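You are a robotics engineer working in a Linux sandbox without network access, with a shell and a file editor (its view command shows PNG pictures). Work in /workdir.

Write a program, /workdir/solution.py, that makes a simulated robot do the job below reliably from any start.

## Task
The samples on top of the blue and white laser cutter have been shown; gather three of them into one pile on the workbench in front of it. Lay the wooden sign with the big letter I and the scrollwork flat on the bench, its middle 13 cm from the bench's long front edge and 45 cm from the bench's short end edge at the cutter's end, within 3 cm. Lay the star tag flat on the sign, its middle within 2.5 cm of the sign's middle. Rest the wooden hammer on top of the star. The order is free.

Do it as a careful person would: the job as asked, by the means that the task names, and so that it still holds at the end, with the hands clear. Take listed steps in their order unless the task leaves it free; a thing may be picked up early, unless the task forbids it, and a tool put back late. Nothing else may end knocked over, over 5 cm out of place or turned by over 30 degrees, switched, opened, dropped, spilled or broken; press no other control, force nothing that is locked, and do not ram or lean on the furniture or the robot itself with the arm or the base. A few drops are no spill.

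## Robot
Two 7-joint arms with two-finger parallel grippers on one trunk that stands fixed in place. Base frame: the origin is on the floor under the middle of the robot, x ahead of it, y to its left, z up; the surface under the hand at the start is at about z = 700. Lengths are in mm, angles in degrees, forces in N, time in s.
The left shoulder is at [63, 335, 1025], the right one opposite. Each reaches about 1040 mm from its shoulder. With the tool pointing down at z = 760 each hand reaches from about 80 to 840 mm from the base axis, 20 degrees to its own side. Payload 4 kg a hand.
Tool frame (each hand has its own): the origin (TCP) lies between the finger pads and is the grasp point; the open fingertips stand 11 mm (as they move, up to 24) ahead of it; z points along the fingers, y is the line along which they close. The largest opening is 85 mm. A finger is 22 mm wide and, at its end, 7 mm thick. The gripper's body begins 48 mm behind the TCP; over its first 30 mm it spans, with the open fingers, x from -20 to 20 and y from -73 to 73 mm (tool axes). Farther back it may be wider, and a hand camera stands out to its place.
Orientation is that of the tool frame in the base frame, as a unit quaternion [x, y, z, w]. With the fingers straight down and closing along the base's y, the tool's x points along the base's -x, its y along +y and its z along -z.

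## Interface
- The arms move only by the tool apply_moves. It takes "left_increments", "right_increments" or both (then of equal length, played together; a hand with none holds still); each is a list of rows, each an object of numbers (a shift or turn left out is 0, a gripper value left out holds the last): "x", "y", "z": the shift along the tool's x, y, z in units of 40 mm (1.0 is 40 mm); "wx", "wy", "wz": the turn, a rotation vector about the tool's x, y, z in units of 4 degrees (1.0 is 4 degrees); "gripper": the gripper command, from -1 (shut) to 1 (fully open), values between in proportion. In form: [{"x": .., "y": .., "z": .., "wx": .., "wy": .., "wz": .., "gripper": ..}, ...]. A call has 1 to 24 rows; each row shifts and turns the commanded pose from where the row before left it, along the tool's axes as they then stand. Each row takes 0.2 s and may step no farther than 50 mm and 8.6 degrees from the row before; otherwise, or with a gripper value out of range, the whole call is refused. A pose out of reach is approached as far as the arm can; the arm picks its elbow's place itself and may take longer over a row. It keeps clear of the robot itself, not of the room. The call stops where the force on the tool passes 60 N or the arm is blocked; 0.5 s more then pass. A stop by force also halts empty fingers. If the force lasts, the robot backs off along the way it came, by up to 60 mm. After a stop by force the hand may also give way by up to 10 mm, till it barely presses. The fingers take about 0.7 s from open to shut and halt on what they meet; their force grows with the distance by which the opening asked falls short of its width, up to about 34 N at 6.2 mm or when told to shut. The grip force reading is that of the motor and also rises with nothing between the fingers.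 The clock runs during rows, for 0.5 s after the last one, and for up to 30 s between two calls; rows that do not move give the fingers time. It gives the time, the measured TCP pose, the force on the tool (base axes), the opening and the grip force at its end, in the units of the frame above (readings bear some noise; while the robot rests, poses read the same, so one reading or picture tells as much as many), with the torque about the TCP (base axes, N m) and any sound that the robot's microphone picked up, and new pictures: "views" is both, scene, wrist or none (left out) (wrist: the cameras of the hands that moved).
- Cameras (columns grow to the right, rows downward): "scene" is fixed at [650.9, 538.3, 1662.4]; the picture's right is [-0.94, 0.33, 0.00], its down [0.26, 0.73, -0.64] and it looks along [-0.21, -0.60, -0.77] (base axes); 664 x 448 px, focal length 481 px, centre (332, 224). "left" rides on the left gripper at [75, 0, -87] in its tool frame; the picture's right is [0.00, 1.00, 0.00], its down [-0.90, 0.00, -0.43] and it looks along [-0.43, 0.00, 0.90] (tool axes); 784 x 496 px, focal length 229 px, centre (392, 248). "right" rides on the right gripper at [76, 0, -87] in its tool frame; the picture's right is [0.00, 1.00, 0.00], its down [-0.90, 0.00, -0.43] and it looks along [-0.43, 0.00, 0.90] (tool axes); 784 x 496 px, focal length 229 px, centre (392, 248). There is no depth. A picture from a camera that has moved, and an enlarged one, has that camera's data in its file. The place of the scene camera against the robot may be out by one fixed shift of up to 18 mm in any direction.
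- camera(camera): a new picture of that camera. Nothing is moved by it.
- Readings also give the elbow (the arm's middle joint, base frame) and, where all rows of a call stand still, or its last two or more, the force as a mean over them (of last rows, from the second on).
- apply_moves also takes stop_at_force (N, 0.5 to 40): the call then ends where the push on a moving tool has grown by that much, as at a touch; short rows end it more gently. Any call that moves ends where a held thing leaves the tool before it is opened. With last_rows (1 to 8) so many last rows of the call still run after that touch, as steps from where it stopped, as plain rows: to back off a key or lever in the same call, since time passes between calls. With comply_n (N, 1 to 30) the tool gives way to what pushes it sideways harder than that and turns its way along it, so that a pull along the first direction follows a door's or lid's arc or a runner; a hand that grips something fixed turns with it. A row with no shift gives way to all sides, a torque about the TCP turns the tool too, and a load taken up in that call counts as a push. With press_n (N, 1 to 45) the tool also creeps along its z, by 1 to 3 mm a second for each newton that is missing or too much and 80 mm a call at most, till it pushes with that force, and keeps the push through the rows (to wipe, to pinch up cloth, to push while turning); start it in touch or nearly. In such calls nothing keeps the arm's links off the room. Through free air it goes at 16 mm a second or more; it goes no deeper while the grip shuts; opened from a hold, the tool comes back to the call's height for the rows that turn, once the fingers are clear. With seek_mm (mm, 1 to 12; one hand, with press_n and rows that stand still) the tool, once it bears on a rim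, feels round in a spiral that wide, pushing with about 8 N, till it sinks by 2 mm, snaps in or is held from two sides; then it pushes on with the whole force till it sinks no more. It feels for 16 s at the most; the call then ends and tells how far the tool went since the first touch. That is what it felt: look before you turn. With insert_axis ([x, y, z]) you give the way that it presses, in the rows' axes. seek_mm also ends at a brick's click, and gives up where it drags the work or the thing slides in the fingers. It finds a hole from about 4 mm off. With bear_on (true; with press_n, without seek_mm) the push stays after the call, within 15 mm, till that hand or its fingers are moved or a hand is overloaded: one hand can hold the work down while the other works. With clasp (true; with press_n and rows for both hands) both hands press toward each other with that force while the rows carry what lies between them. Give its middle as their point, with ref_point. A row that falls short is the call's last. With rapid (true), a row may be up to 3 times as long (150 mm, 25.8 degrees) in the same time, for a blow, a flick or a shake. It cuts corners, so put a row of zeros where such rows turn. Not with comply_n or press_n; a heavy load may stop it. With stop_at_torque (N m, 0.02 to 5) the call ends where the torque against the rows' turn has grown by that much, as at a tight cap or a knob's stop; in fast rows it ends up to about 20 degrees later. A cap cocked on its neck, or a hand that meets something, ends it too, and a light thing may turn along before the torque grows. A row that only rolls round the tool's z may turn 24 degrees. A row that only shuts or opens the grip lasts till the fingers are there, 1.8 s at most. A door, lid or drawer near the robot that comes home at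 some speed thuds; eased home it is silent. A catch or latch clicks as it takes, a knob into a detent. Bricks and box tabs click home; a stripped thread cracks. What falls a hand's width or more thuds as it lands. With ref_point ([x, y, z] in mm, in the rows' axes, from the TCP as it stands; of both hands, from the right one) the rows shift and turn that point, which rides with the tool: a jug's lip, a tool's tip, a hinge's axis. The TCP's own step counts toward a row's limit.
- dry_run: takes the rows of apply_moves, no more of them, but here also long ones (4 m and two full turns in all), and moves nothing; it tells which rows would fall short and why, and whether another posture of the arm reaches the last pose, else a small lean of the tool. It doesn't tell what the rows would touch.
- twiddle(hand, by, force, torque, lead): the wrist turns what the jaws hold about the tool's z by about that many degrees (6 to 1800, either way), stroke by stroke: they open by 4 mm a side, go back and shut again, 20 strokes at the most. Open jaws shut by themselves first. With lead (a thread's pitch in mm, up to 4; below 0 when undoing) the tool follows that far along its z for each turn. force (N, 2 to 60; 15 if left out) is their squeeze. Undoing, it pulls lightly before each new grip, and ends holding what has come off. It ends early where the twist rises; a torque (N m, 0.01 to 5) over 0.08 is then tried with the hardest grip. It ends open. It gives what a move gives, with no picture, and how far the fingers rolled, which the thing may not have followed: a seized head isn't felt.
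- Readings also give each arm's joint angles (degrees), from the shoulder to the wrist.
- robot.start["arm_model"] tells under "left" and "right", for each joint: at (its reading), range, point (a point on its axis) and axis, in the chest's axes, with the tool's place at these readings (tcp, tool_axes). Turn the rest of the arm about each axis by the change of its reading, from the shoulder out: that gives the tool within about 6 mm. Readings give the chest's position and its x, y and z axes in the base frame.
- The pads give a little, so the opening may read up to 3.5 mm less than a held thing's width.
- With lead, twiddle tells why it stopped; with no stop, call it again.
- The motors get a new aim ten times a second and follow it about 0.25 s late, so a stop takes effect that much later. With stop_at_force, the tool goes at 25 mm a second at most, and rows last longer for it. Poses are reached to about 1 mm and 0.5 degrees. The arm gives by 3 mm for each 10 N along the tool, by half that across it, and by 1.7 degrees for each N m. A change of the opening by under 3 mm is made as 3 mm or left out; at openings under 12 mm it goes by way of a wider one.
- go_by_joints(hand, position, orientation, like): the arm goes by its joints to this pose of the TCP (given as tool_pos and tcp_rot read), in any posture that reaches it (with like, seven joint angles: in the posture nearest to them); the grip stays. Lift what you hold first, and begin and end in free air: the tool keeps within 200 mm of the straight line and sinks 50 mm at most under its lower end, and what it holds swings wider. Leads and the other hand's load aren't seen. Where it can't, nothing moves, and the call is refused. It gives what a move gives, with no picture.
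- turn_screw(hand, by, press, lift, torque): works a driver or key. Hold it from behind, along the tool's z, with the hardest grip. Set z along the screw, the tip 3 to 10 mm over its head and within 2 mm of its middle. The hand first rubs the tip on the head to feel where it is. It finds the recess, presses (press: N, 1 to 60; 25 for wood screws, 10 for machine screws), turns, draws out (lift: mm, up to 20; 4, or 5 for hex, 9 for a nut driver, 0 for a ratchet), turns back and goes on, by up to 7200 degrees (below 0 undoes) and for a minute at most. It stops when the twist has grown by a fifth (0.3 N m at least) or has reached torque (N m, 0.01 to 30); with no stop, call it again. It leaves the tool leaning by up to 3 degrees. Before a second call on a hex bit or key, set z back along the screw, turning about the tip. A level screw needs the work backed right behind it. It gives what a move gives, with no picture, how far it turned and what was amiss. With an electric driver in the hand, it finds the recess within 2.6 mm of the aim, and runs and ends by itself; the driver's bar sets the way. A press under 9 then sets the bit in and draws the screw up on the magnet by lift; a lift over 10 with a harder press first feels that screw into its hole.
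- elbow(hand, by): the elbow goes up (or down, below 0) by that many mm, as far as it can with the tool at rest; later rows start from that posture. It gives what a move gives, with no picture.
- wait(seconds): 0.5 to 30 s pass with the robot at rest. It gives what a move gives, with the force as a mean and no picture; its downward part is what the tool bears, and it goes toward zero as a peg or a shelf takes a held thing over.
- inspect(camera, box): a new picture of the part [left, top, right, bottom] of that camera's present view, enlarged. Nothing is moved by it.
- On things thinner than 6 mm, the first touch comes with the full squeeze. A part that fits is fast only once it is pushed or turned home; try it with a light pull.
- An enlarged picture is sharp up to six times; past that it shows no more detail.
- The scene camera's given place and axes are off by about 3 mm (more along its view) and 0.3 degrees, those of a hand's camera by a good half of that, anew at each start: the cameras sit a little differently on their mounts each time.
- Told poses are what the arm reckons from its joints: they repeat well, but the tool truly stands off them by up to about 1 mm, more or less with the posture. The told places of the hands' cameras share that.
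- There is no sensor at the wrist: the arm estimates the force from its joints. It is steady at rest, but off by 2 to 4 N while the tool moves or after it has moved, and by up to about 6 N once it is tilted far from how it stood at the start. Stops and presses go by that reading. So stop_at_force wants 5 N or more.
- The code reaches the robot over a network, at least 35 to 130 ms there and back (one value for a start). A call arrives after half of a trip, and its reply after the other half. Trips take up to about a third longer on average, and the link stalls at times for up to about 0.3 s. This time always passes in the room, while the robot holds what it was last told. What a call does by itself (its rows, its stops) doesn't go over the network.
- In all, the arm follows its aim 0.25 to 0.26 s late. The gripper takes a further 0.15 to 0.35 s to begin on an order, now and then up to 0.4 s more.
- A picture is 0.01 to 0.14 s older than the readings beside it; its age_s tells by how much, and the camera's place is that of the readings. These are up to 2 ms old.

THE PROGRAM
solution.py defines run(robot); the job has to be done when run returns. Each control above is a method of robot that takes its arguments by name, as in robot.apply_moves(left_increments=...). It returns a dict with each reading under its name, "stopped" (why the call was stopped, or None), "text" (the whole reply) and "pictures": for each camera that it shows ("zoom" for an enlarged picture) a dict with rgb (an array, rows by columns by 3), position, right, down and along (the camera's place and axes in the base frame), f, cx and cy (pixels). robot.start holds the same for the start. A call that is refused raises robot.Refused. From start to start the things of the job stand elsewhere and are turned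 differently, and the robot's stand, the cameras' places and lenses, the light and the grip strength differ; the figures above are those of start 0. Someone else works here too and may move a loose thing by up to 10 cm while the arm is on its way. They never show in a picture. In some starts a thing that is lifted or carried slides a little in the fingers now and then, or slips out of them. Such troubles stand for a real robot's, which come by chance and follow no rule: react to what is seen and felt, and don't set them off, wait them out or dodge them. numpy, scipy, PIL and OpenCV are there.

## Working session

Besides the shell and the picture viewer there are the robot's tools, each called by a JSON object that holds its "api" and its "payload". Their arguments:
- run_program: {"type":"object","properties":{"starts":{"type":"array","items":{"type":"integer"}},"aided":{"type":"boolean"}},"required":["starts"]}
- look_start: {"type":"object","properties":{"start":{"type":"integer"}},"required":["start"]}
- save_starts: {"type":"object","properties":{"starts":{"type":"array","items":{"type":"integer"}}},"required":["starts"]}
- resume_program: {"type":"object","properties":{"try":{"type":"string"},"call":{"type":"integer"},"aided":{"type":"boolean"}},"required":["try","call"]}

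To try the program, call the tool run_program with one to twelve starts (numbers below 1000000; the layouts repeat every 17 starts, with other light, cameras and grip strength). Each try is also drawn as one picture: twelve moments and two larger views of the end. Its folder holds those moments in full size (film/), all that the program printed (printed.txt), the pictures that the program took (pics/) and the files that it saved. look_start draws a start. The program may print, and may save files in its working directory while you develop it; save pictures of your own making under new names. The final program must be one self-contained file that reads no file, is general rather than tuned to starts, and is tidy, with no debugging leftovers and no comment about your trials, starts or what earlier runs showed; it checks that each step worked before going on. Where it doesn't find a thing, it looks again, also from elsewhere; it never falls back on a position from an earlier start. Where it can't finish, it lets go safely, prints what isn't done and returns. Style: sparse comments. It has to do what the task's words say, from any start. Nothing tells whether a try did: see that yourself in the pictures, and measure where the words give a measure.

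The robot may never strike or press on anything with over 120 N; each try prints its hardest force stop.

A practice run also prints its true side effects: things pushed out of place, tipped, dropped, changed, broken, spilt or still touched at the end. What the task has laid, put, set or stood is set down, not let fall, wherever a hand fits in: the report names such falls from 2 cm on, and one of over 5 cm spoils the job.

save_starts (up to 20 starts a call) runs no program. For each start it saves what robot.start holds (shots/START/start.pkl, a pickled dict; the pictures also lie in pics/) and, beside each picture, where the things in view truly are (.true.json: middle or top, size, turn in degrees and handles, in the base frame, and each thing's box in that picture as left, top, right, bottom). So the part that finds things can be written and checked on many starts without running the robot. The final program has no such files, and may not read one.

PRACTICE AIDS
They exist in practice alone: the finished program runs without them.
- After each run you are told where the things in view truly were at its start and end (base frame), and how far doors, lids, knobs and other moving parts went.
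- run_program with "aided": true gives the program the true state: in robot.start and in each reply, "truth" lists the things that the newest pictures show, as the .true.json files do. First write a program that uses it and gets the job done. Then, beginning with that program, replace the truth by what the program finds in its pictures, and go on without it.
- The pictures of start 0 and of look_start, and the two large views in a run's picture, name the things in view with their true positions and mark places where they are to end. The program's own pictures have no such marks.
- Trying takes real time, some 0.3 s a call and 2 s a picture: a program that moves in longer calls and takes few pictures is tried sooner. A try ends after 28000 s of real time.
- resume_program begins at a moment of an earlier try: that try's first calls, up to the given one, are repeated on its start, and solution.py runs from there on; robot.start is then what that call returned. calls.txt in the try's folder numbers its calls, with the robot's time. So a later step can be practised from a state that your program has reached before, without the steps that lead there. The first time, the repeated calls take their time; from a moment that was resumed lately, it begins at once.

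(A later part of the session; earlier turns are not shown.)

```bash
cd /workdir; head -12 runs/011_*/printed.txt
```

```text
survey t 16.5 [ 552.   92. 1143.] q [ -1  22 -41  70  16  72  -7] elbow [ 213.  341. 1417.] None
elbow 200 t 18.1 [ 552.   92. 1143.] q [  6  20 -28  70   9  72  -2] elbow [ 199.  321. 1422.] None
t: 18.1
left_tool_pos: [552.3, 91.5, 1143.0]
left_tcp_rot: [0.951, -0.256, 0.168, 0.05]
left_wrist_force: [0.2, -0.1, 2.0]
left_moment: [0.09, 0.07, 0.22]
left_gripper_width: 85.1
left_grasp_force: 0.1
left_joint angles: [6.2, 19.7, -27.8, 70.5, 9.4, 71.6, -2.3]
left_elbow: [198.8, 321.1, 1421.9]
le
```

```bash
cd /workdir && cat dev/act.py
```

```text
# ---------------------------------------------------------------- hands

OPEN = 85.0
SHOULDERS = {"left": np.array([63.0, 335.0, 1025.0]), "right": np.array([63.0, -335.0, 1025.0])}
CAMERA_IN_TOOL = np.array([75.0, 0.0, -87.0])
ROBOT_FRONT, ROBOT_PLATE_TOP = 185.0, 890.0
# Balls that enclose the hand: middle in the tool frame, and radius.
HAND_HULL = np.array([(0, 45, 0, 15), (0, -45, 0, 15), (0, 50, -63, 30), (0, -50, -63, 30),
                      (75, 0, -87, 45), (0, 0, -170, 60), (0, 0, -310, 75)])


@dataclass
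class Pose:
    """The camera's side faces yaw; the fingers point down, by lean toward yaw and by roll to its left."""
    tcp: np.ndarray
    yaw: float
    lean: float = 0.0
    roll: float = 0.0

    @property
    def axes(self):
        return Rotation.from_euler("ZYX", (self.yaw, -self.lean, 180 + self.roll), degrees=True).as_matrix()

    @property
    def wrist(self):
        return self.tcp - 310 * self.axes[:, 2]

    def shifted(self, shift):
        return replace(self, tcp=self.tcp + shift)

    def raised(self, rise):
        return self.shifted(rise * UP)

    def no_lower_than(self, z):
        return self.raised(max(0.0, z - self.tcp[2]))


def tip_length(opening):
    return np.sqrt(57 ** 2 - (opening / 2 - 5.5) ** 2) - 32.3


def tip_depth(pose, opening):
    """How far below the TCP the lowest corner of the fingertips is."""
    x, y, z = np.abs(pose.axes[2])
    return 11 * x + (opening / 2 + 7) * y + tip_length(opening) * z


class Hand:
    def __init__(self, robot, side):
        self.robot, self.side, self.reply = robot, side, robot.start
        self.shoulder = SHOULDERS[side]
        self.rest = Pose(np.array([330.0, np.sign(self.shoulder[1]) * 480, 1100.0]), 0.0)
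        error, quality = mount_error(robot.start["pictures"][side], self.pose.tcp, self.pose.axes)
        self.mount_error = error * (quality > 0.6)

    def reading(self, name):
        return np.asarray(self.reply[f"{self.side}_{name}"], float)

    @property
    def pose(self):
        yaw, pitch, roll = Rotation.from_quat(self.reading("tcp_rot")).as_euler("ZYX", degrees=True)
        return Pose(self.reading("tool_pos"), yaw, -pitch, wrap(roll - 180))

    @property
    def view(self):
        return View(self.reply["pictures"][self.side], self.mount_error)

    def twist(self, pose):
        return wrap(pose.yaw - azimuth(pose.wrist - self.shoulder))

    def unwound_yaw(self, pose):
        """The yaw, counted so that the wrist never turns through its limit."""
        return azimuth(pose.wrist - self.shoulder) + self.twist(pose)

    def rows(self, path, step, turn):
        states = [np.array([*p.tcp, self.unwound_yaw(p), p.lean, p.roll]) for p in [self.pose, *path]]
        poses = [self.pose]
        for a, b in zip(states, states[1:]):
            count = max(np.linalg.norm(b[:3] - a[:3]) / step, np.linalg.norm(b[3:] - a[3:]) / turn)
            if count > 1e-3:
                poses += [Pose(s[:3], *s[3:]) for s in np.linspace(a, b, int(count) + 2)[1:]]
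        rows = []
        for p, q in zip(poses, poses[1:]):
            shift = p.axes.T @ (q.tcp - p.tcp) / 40
            spin = Rotation.from_matrix(p.axes.T @ q.axes).as_rotvec(degrees=True) / 4
            rows.append(dict(zip(("x", "y", "z", "wx", "wy", "wz"), map(float, (*shift, *spin)))))
        return rows or [{}]

    def play(self, rows, **options):
        self.reply = self.robot.apply_moves(**{f"{self.side}_increments": rows}, **options)
        return not self.reply["stopped"]

    def move(self, *path, step=35, **options):
        """Go through the poses; False if something stopped the hand."""
        rows = self.rows(path, step, 6.5)
        return all(self.play(rows[i:i + 24], **options) for i in range(0, len(rows), 24))

    def can_follow(self, path):
        rows = self.rows(path, 400, 50)
        try:
            reply = self.robot.dry_run(**{f"{self.side}_increments": rows[:24]})
        except self.robot.Refused:
            return False
        return "fall short" not in reply["text"]

    def set_jaws(self, opening):
        self.play([{"gripper": opening / OPEN * 2 - 1}])

    def holds(self, grip):
        return abs(self.reading("gripper_width") - grip.width) < grip.leeway and self.reading("grasp_force") > 3

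    def photograph(self, pose):
        """Settle on the pose and take a picture there."""
        self.play(self.rows([pose], 35, 6.5)[:22] + [{}], views="wrist")
        return self.view


# ---------------------------------------------------------------- grips

@dataclass(frozen=True)
class Grip:
    point: tuple    # middle of the fingertips on the thing
    turn: float     # the hand's yaw against the thing's
    width: float
    leeway: float
    opening: float
    squeeze: float  # the opening asked for when holding
    rise: float     # from touching the ground to where the jaws close
    leans: tuple    # the best first
    rolls: tuple = (0,)
    cost: float = 0.0


GRIPS = {
    # Beside the long stem of the I, between the scrolls and the serif.
    SIGN: [Grip((57, 0.8), 0, 27, 5, 40, 20, -2, (15, 20, 25, 30, 35)),
           Grip((41.5, 0.8), 180, 27, 5, 40, 20, -2, (20, 25, 30), cost=2)],
    # Across the two notches behind a tip.
    STAR: [Grip(tuple(-10.5 * heading(turn)[:2]), turn, 80.5, 3.5, OPEN, 74, -2, (30, 25, 35))
           for turn in range(0, 360, 72)],
    # The handle at the balance point, or else the head.
    HAMMER: [Grip((25, 0), turn, 23, 5, 50, 0, 5, (0, 10, 20, 30), (0, 6, -6, 12, -12)) for turn in (0, 180)]
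    + [Grip((81, 30), turn, 23, 6, 50, 0, 5, (10, 20, 30, 40), cost=5) for turn in (90, 270)],
}


def grasp_pose(seen, grip, lean, roll=0.0):
    """Where the open fingertips touch the ground beside the thing."""
    pose = Pose(seen.place_of((*grip.point, 0)), azimuth(seen.axes @ heading(grip.turn)), lean, roll)
    tcp = pose.tcp - tip_length(grip.width) * pose.axes[:, 2]
    ground = pose.tcp[2] - seen.shape.thickness
    return replace(pose, tcp=at_height(tcp, ground + tip_depth(pose, grip.opening)))


def footing_cost(seen, grip):
    """Fingertips must not come down on a red control, and had better not on another sample."""
    forward = seen.axes @ heading(grip.turn)
    spots = np.array([seen.place_of((*grip.point, 0)) + along * forward + side * across * np.cross(UP, forward)
                      for along in (-13, -9, -5) for across in grip.opening / 2 + np.array([3, 6, 9])
                      for side in (1, -1)])
    colours = seen.view.colours(spots)[seen.view.shows(spots) & (seen.gap_to(spots) > 3)]
    red = (colours[:, 0] > 100) & (colours[:, 0] > 2.2 * colours[:, 1]) & (colours[:, 1] < 1.5 * colours[:, 2] + 10)
    return 10 * red.any() + 4 * like(colours, seen.colour).sum() / len(spots)


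def free_side(seen):
    """The direction away from the samples that lie against this one."""
    grid = plane_grid(seen.middle - 120, seen.middle + 120, seen.middle[2], 3.0)
    gap, offset = seen.gap_to(grid), grid - seen.middle
    crowd = like(seen.view.colours(grid), seen.colour) & seen.view.shows(grid) & (gap > 5) & (gap < 25)
    push = -(offset[crowd] / (np.linalg.norm(offset[crowd], axis=1) * gap[crowd])[:, None]).sum(0)
    return push / max(np.linalg.norm(push), 1.0)


@dataclass
class Plan:
    hand: Hand
    grip: Grip
    lean: float
    roll: float
    target: Sighting

    def pick_pose(self, seen):
        return grasp_pose(seen, self.grip, self.lean, self.roll)

    def check_pose(self, seen):
        """Just over the grasp, set back so that the camera sees half of the thing."""
        pose = self.pick_pose(seen)
        forward = heading(pose.yaw)
        pose = pose.shifted(-forward * max(0.0, (pose.tcp - seen.middle) @ forward + 20))
        return pose.raised(28 + seen.shape.thickness)

    @property
    def place_pose(self):
        return grasp_pose(self.target, self.grip, self.lean).raised(self.grip.rise + 2)


# ---------------------------------------------------------------- the job

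class Job:
    MAX_STEPS = 30
    FOUND, RECOGNISED = 0.42, 0.35

    def __init__(self, robot):
        self.hands = [Hand(robot, side) for side in SHOULDERS]
        self.active = self.hands[0]
        self.bench, self.top = None, NOMINAL_BENCH_Z + CUTTER_HEIGHT
        self.known, self.last_place, self.set_down = {}, {}, set()
        self.misses = Counter()

    # -- getting about

    @property
    def bench_z(self):
        return self.top - CUTTER_HEIGHT

    def over_cutter(self, point):
        return self.bench.coordinates(point)[0] > self.bench.cutter_front

    def ground_under(self, point):
        return at_height(point, self.top if self.over_cutter(point) else self.bench_z)

    def strain(self, hand, pose):
        """How awkward a pose is for an arm; infinite if it is out of reach or too near an obstacle."""
        reach, twist = np.linalg.norm(pose.wrist - hand.shoulder), abs(hand.twist(pose))
        room = np.inf
        if pose.tcp[2] < self.top:
            balls = pose.tcp + HAND_HULL[:, :3] @ pose.axes.T
            to_cutter = np.maximum(self.bench.cutter_front - self.bench.coordinates(balls)[0], balls[:, 2] - self.top)
            to_robot = np.maximum(balls[:, 0] - ROBOT_FRONT, balls[:, 2] - ROBOT_PLATE_TOP)
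            room = (np.minimum(to_cutter, to_robot) - HAND_HULL[:, 3]).min()
        if not 290 < reach < 722 or twist > 150 or room < 0:
            return np.inf
        return max(0, reach - 680) / 15 + max(0, 350 - reach) / 20 + (twist / 120) ** 2 + max(0, 40 - room) / 20

    def route(self, hand, pose):
        safe = self.top + 70
        return [hand.pose.no_lower_than(safe), pose.no_lower_than(safe), pose]

    def travel(self, hand, pose):
        if not hand.move(*self.route(hand, pose)):
            raise Unfinished(f"the {hand.side} arm was stopped: {hand.reply['stopped']}")

    def park(self, hand):
        if np.linalg.norm(hand.pose.tcp - hand.rest.tcp) > 30:
            self.travel(hand, hand.rest)

    def choose(self, options):
        """The cheapest of (cost, hand, path, result) that the arm can follow, with the other arm parked."""
        options = sorted((o for o in options if np.isfinite(o[0])), key=lambda o: o[0] + 1.5 * (o[1] is not self.active))
        for hand in dict.fromkeys(option[1] for option in options):
            for other in self.hands:
                if other is not hand:
                    self.park(other)
            self.active = hand
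            own = [option for option in options if option[1] is hand]
            for _, _, path, result in own[:6] + own[6:90:6]:
                if hand.can_follow(path()):
                    return result
        return None

    # -- looking

    def look(self, spot, distance=250, unlike=None):
        """A picture of the spot from above, if any arm gets there; from another side than the view unlike."""
        options = []
        for hand, yaw, lean in product(self.hands, range(-120, 121, 15), (10, 20, 30, 40)):
            pose = Pose(spot, yaw, lean)
            pose = pose.shifted(-pose.axes @ (CAMERA_IN_TOOL + (0, 0, distance)))
            cost = self.strain(hand, pose) + lean / 20 + abs(wrap(yaw - hand.pose.yaw)) / 150
            if unlike is not None:
                cost += 5 * max(0.0, unlike.axes[:, 0] @ pose.axes[:, 1] - 0.4)
            options.append((cost, hand, lambda hand=hand, pose=pose: self.route(hand, pose), pose))
        pose = self.choose(options)
        if pose is None:
            return None
        self.travel(self.active, pose)
        return self.active.photograph(pose)

    def measure_room(self):
        """Find the bench's edges and the cutter's height; gives the pictures taken of the cutter's top."""
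        views = [hand.view for hand in self.hands]
        for x, y, yaw in (330, 250, 0), (400, 150, -90), (300, 300, 90), (None, None, None):
            if any(measure_bench(view, self.bench_z) for view in views):
                break
            if x is None:
                raise Unfinished("the bench's edges were not found")
            pose = Pose(np.array([x, y, 1200.0]), yaw, 10)
            self.park(self.hands[1])
            self.travel(self.hands[0], pose)
            views = [self.hands[0].photograph(pose)]
        self.bench = self.bench_from(views)
        middle = at_height(self.bench.point(self.bench.cutter_front + 160, FROM_END_EDGE), self.top)
        pair = [self.look(middle + shift * self.bench.along, 320) for shift in (-130, 130)]
        if None in pair:
            raise Unfinished("the cutter's top cannot be looked at")
        self.top = surface_height(*pair, middle - (130, 250, 0), middle + (130, 250, 0),
                                  self.top + np.arange(-60, 61, 5)) - 4
        self.bench = self.bench_from(views) or self.bench
        return pair

    def bench_from(self, views):
        found = [bench for bench in (measure_bench(view, self.bench_z) for view in views) if bench]
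        if found and apart(found[0].corner, found[-1].corner) < 25:
            return replace(found[0], corner=np.mean([bench.corner for bench in found], axis=0),
                           bare_depth=np.mean([bench.bare_depth for bench in found]))
        return found[0] if found else None

    def covers(self, shape):
        return [self.known[later] for later in PILE[PILE.index(shape) + 1:] if later in self.known]

    def search(self, view, shape):
        """The thing, wherever the picture shows most of it on the cutter or on the bench."""
        found = []
        for level, reach in (self.top, (220, 350)), (self.bench_z, (200, 350)):
            on_top = level == self.top
            depth = self.bench.cutter_front + 180 if on_top else self.bench.cutter_front / 2
            centre = self.bench.point(depth, self.bench.coordinates(view.eye)[1])
            if view.eye[2] > level + 120:
                found.append(detect(view, shape, centre, level, reach, self.covers(shape)))
        found = [seen for seen in found if seen.quality > self.FOUND and seen.shown > 0.7]
        return max(found, key=lambda seen: seen.quality * seen.shown, default=None)

    def recognise(self, view, expected):
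        """The thing, if the picture shows it at or near where it is expected."""
        shape, covers = expected.shape, self.covers(expected.shape)
        same = refine(view, refine(view, expected, covers), covers)
        near = detect(view, shape, expected.middle, expected.base, 30, covers)
        seen = near if near.quality * near.shown > same.quality * same.shown + 0.05 else same
        return seen if seen.quality > self.RECOGNISED else None

    def forget(self, shape, place):
        self.known.pop(shape, None)
        self.set_down.discard(shape)
        self.last_place[shape] = place

    def find(self, shape):
        """Look where the thing last was, then over the cutter's top and the bench, then from other sides."""
        front = self.bench.cutter_front
        spots = [self.ground_under(self.bench.point(depth, FROM_END_EDGE + shift))
                 for depth in (front + 150, front / 2) for shift in (0, -250, 250)]
        if shape in self.last_place:
            last = self.ground_under(self.last_place[shape])
            spots = [last] + sorted(spots, key=lambda spot: apart(spot, last))
        views = {}
        for distance, (index, spot) in product((260, 330), enumerate(spots)):
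            view = views[index] = self.look(spot, distance, views.get(index))
            seen = view and self.search(view, shape)
            if seen:
                self.known[shape] = seen
                return
        raise Unfinished(f"the {shape.name} was not found")

    def review(self, spot):
        """Look again at the things near a spot on the bench; those not seen there count as lost."""
        pending = [shape for shape in reversed(PILE)
                   if shape in self.known and apart(self.known[shape].middle, spot) < 120]
        view = None
        for _ in range(3):
            view = pending and self.look(at_height(spot, self.bench_z), 230, view)
            for shape in list(pending) if view else ():
                seen = self.recognise(view, self.known[shape])
                if seen:
                    self.known[shape] = seen
                    pending.remove(shape)
        for shape in pending:
            self.forget(shape, self.known[shape].middle)

    # -- what goes where

    @property
    def goal(self):
        return at_height(self.bench.point(FROM_FRONT_EDGE, FROM_END_EDGE), self.bench_z)

    def in_place(self, shape):
        """Whether the thing and those under it were set down and seen where they belong."""
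        pile = PILE[:PILE.index(shape) + 1]
        if not all(part in self.known and part in self.set_down for part in pile):
            return False
        seen = self.known[shape]
        if shape is SIGN:
            return apart(seen.middle, self.goal) < 20
        if shape is STAR:
            return self.in_place(SIGN) and apart(seen.middle, self.known[SIGN].middle) < 15
        return self.in_place(STAR) and apart(seen.place_of((22, 0, 0)), self.known[STAR].middle) < 28

    def targets(self, shape, aside):
        """The poses in which the thing may be set down, each with a cost."""
        def lying(place, yaw, anchor=(0, 0, 0)):
            axes = about_z(yaw) * (1, np.sign(np.linalg.det(self.known[shape].axes)), 1)
            return Sighting(shape, place + shape.thickness * UP - axes @ anchor, axes)

        def overhang(target):
            depth = self.bench.coordinates(target.place_of(shape.rim))[0]
            return max(0.0, depth.max() + 10 - self.bench.bare_depth)

        yaws = range(0, 360, 12)
        if aside:
            spots = [self.goal + shift * self.bench.along for shift in (250, -250, 450)]
            others = [seen for seen in self.known.values() if seen.shape is not shape]
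            return [(lying(spot, yaw), overhang(lying(spot, yaw)) / 5) for spot in spots for yaw in yaws
                    if all(apart(spot, seen.middle) > shape.radius + seen.shape.radius for seen in others)]
        if shape is SIGN:
            overhangs = [min(overhang(lying(self.goal, yaw)), 10) for yaw in yaws]
            return [(lying(self.goal - over * self.bench.inward, yaw), over / 5) for yaw, over in zip(yaws, overhangs)]
        if shape is STAR:
            return [(lying(at_height(self.known[SIGN].middle, self.bench_z + 3), yaw), 0.0) for yaw in yaws]
        star = self.known[STAR]
        return [(lying(at_height(star.middle, self.bench_z + 6), star.yaw + turn, (15, 0, 0)),
                 abs(wrap(turn - 36, 72)) / 12) for turn in yaws]

    def blocker(self, shape):
        """The uppermost later thing that lies on this one or on the pile's place."""
        mine = self.known[shape]
        for seen in reversed(self.covers(shape)):
            on_it = mine.gap_to(seen.place_of(seen.shape.rim)).min() < 2 and seen.middle[2] > mine.middle[2] - 20
            if not self.over_cutter(seen.middle) and (
                    on_it or apart(seen.middle, self.goal) < seen.shape.radius + SIGN.radius + 10):
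                return seen.shape
        return None

    # -- moving a thing

    def carry_route(self, seen, plan):
        """From the grasp to just over the target, going down in the lane between the robot and the cutter."""
        def in_lane(pose, middle):
            cutter = self.bench.point(self.bench.cutter_front, FROM_END_EDGE)[0]
            radius = seen.shape.radius
            return pose.shifted((np.clip(middle[0], ROBOT_FRONT + radius + 45, cutter - radius - 30) - middle[0], 0, 0))

        lifted, end = plan.pick_pose(seen).raised(50), plan.place_pose
        low = in_lane(end, plan.target.middle).raised(50)
        start = lifted if self.over_cutter(seen.middle) else in_lane(lifted, seen.middle)
        return [lifted, start, low.no_lower_than(lifted.tcp[2]), low, end.raised(20)]

    def plan(self, seen, targets):
        options = []
        for hand, grip in product(self.hands, GRIPS[seen.shape]):
            fixed = grip.cost + footing_cost(seen, grip) + self.misses[grip]
            for rank, lean in enumerate(grip.leans):
                ends = [(self.strain(hand, grasp_pose(target, grip, lean)) + cost, target) for target, cost in targets]
                for roll in grip.rolls:
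                    pick = grasp_pose(seen, grip, lean, roll)
                    start = fixed + 0.6 * rank + abs(roll) / 4 + self.strain(hand, pick.raised(35))
                    for end, target in ends if np.isfinite(start) else ():
                        plan = Plan(hand, grip, lean, roll, target)
                        cost = start + end + abs(wrap(target.yaw - seen.yaw)) / 200
                        options.append((cost, hand, lambda plan=plan: self.whole_route(seen, plan), plan))
        return self.choose(options)

    def whole_route(self, seen, plan):
        return [*self.route(plan.hand, plan.check_pose(seen)), plan.pick_pose(seen),
                *self.carry_route(seen, plan), plan.place_pose]

    def pick(self, plan, seen):
        """Feel for the ground beside the thing and close the jaws; True if they hold it."""
        hand, grip, pose = plan.hand, plan.grip, plan.pick_pose(seen)
        hand.set_jaws(grip.opening)
        hand.move(pose.raised(22 + seen.shape.thickness))
        if hand.move(pose.raised(10), stop_at_force=8):
            hand.move(pose.raised(10))
            hand.move(pose.raised(-10), step=2, stop_at_force=5)
        hand.move(hand.pose.raised(grip.rise))
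        hand.set_jaws(grip.squeeze)
        return hand.holds(grip)

    def carry(self, plan, seen, away):
        """Slide the thing free and take it over its target; False if it was lost on the way."""
        hand = plan.hand
        freed = hand.pose.shifted(6 * away + UP * max(1, 1 - plan.grip.rise))
        lifted, *onward = self.carry_route(seen, plan)
        return (hand.move(freed, step=4) and hand.move(lifted.shifted(6 * away), step=10) and hand.holds(plan.grip)
                and hand.move(*onward, step=28) and hand.holds(plan.grip))

    def put_down(self, plan):
        """Lower the thing till it rests; True if it was held all the way."""
        hand, pose = plan.hand, plan.place_pose
        hand.move(pose.raised(18))
        for force in (5, 7, 9):
            if not hand.holds(plan.grip) or hand.pose.tcp[2] < pose.tcp[2] + 4:
                break
            hand.move(pose.raised(-10), step=3, stop_at_force=force)
        hand.move(hand.pose.raised(0.8))
        return hand.holds(plan.grip) or hand.pose.tcp[2] < pose.tcp[2] + 8

    def let_go(self, hand, grip):
        hand.set_jaws(grip.opening)
        hand.move(hand.pose.raised(30), step=15)
        hand.set_jaws(OPEN)

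    def transfer(self, shape, aside):
        """One attempt at moving a thing; what came of it is left in known and set_down."""
        earlier = self.known[shape]
        plan = self.plan(earlier, self.targets(shape, aside))
        if plan is None:
            raise Unfinished(f"no arm can take the {shape.name} where it lies")
        hand, pose = plan.hand, plan.check_pose(earlier)
        self.travel(hand, pose.raised(30))
        clear = hand.move(pose, stop_at_force=12)
        seen = clear and self.recognise(hand.photograph(pose), earlier)
        if not seen or apart(seen.middle, earlier.middle) > 15 or abs(wrap(seen.yaw - earlier.yaw, shape.period)) > 12:
            self.forget(shape, earlier.middle)
            return
        turn = seen.yaw - earlier.yaw
        seen = replace(seen, axes=about_z(wrap(turn, shape.period) - turn) @ seen.axes)
        self.set_down.discard(shape)
        if not self.pick(plan, seen):
            self.misses[plan.grip] += 1
            self.let_go(hand, plan.grip)
            self.forget(shape, seen.middle)
            return
        placed = self.carry(plan, seen, free_side(earlier)) and self.put_down(plan)
        if placed:
            self.known[shape] = plan.target
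            self.set_down.add(shape)
        else:
            self.forget(shape, hand.pose.tcp)
            if hand.holds(plan.grip):
                self.lower_and_release(hand)
        self.let_go(hand, plan.grip)
        if placed:
            self.review(plan.target.middle)

    def lower_and_release(self, hand):
        """Set whatever the hand holds down where it is."""
        pose = hand.pose
        if hand.reading("gripper_width") < OPEN - 2 and hand.reading("grasp_force") > 3:
            hand.move(replace(pose, tcp=at_height(pose.tcp, self.bench_z)), step=5, stop_at_force=6)
        hand.set_jaws(min(OPEN, float(hand.reading("gripper_width")) + 15))

    def work(self):
        views = self.measure_room()
        for shape in reversed(PILE):
            found = [seen for seen in (self.search(view, shape) for view in views) if seen]
            if found:
                self.known[shape] = max(found, key=lambda seen: seen.quality * seen.shown)
        for _ in range(self.MAX_STEPS):
            shape = next((shape for shape in PILE if not self.in_place(shape)), None)
            if shape is None:
                return
            if shape not in self.known:
                self.find(shape)
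            blocker = self.blocker(shape)
            self.transfer(blocker or shape, aside=blocker is not None)
        raise Unfinished("too many attempts")

    def withdraw(self):
        for hand in self.hands:
            if hand.reading("gripper_width") < OPEN - 2:
                self.lower_and_release(hand)
            self.park(hand)


def run(robot):
    job = Job(robot)
    for stage in (job.work, job.withdraw):
        try:
            stage()
        except (Unfinished, robot.Refused) as reason:
            print(f"Stopped: {reason}")
    missing = [shape.name for shape in PILE if not job.in_place(shape)]
    print(f"Not done: {', '.join(missing)} not in place." if missing else "The pile is complete.")
```

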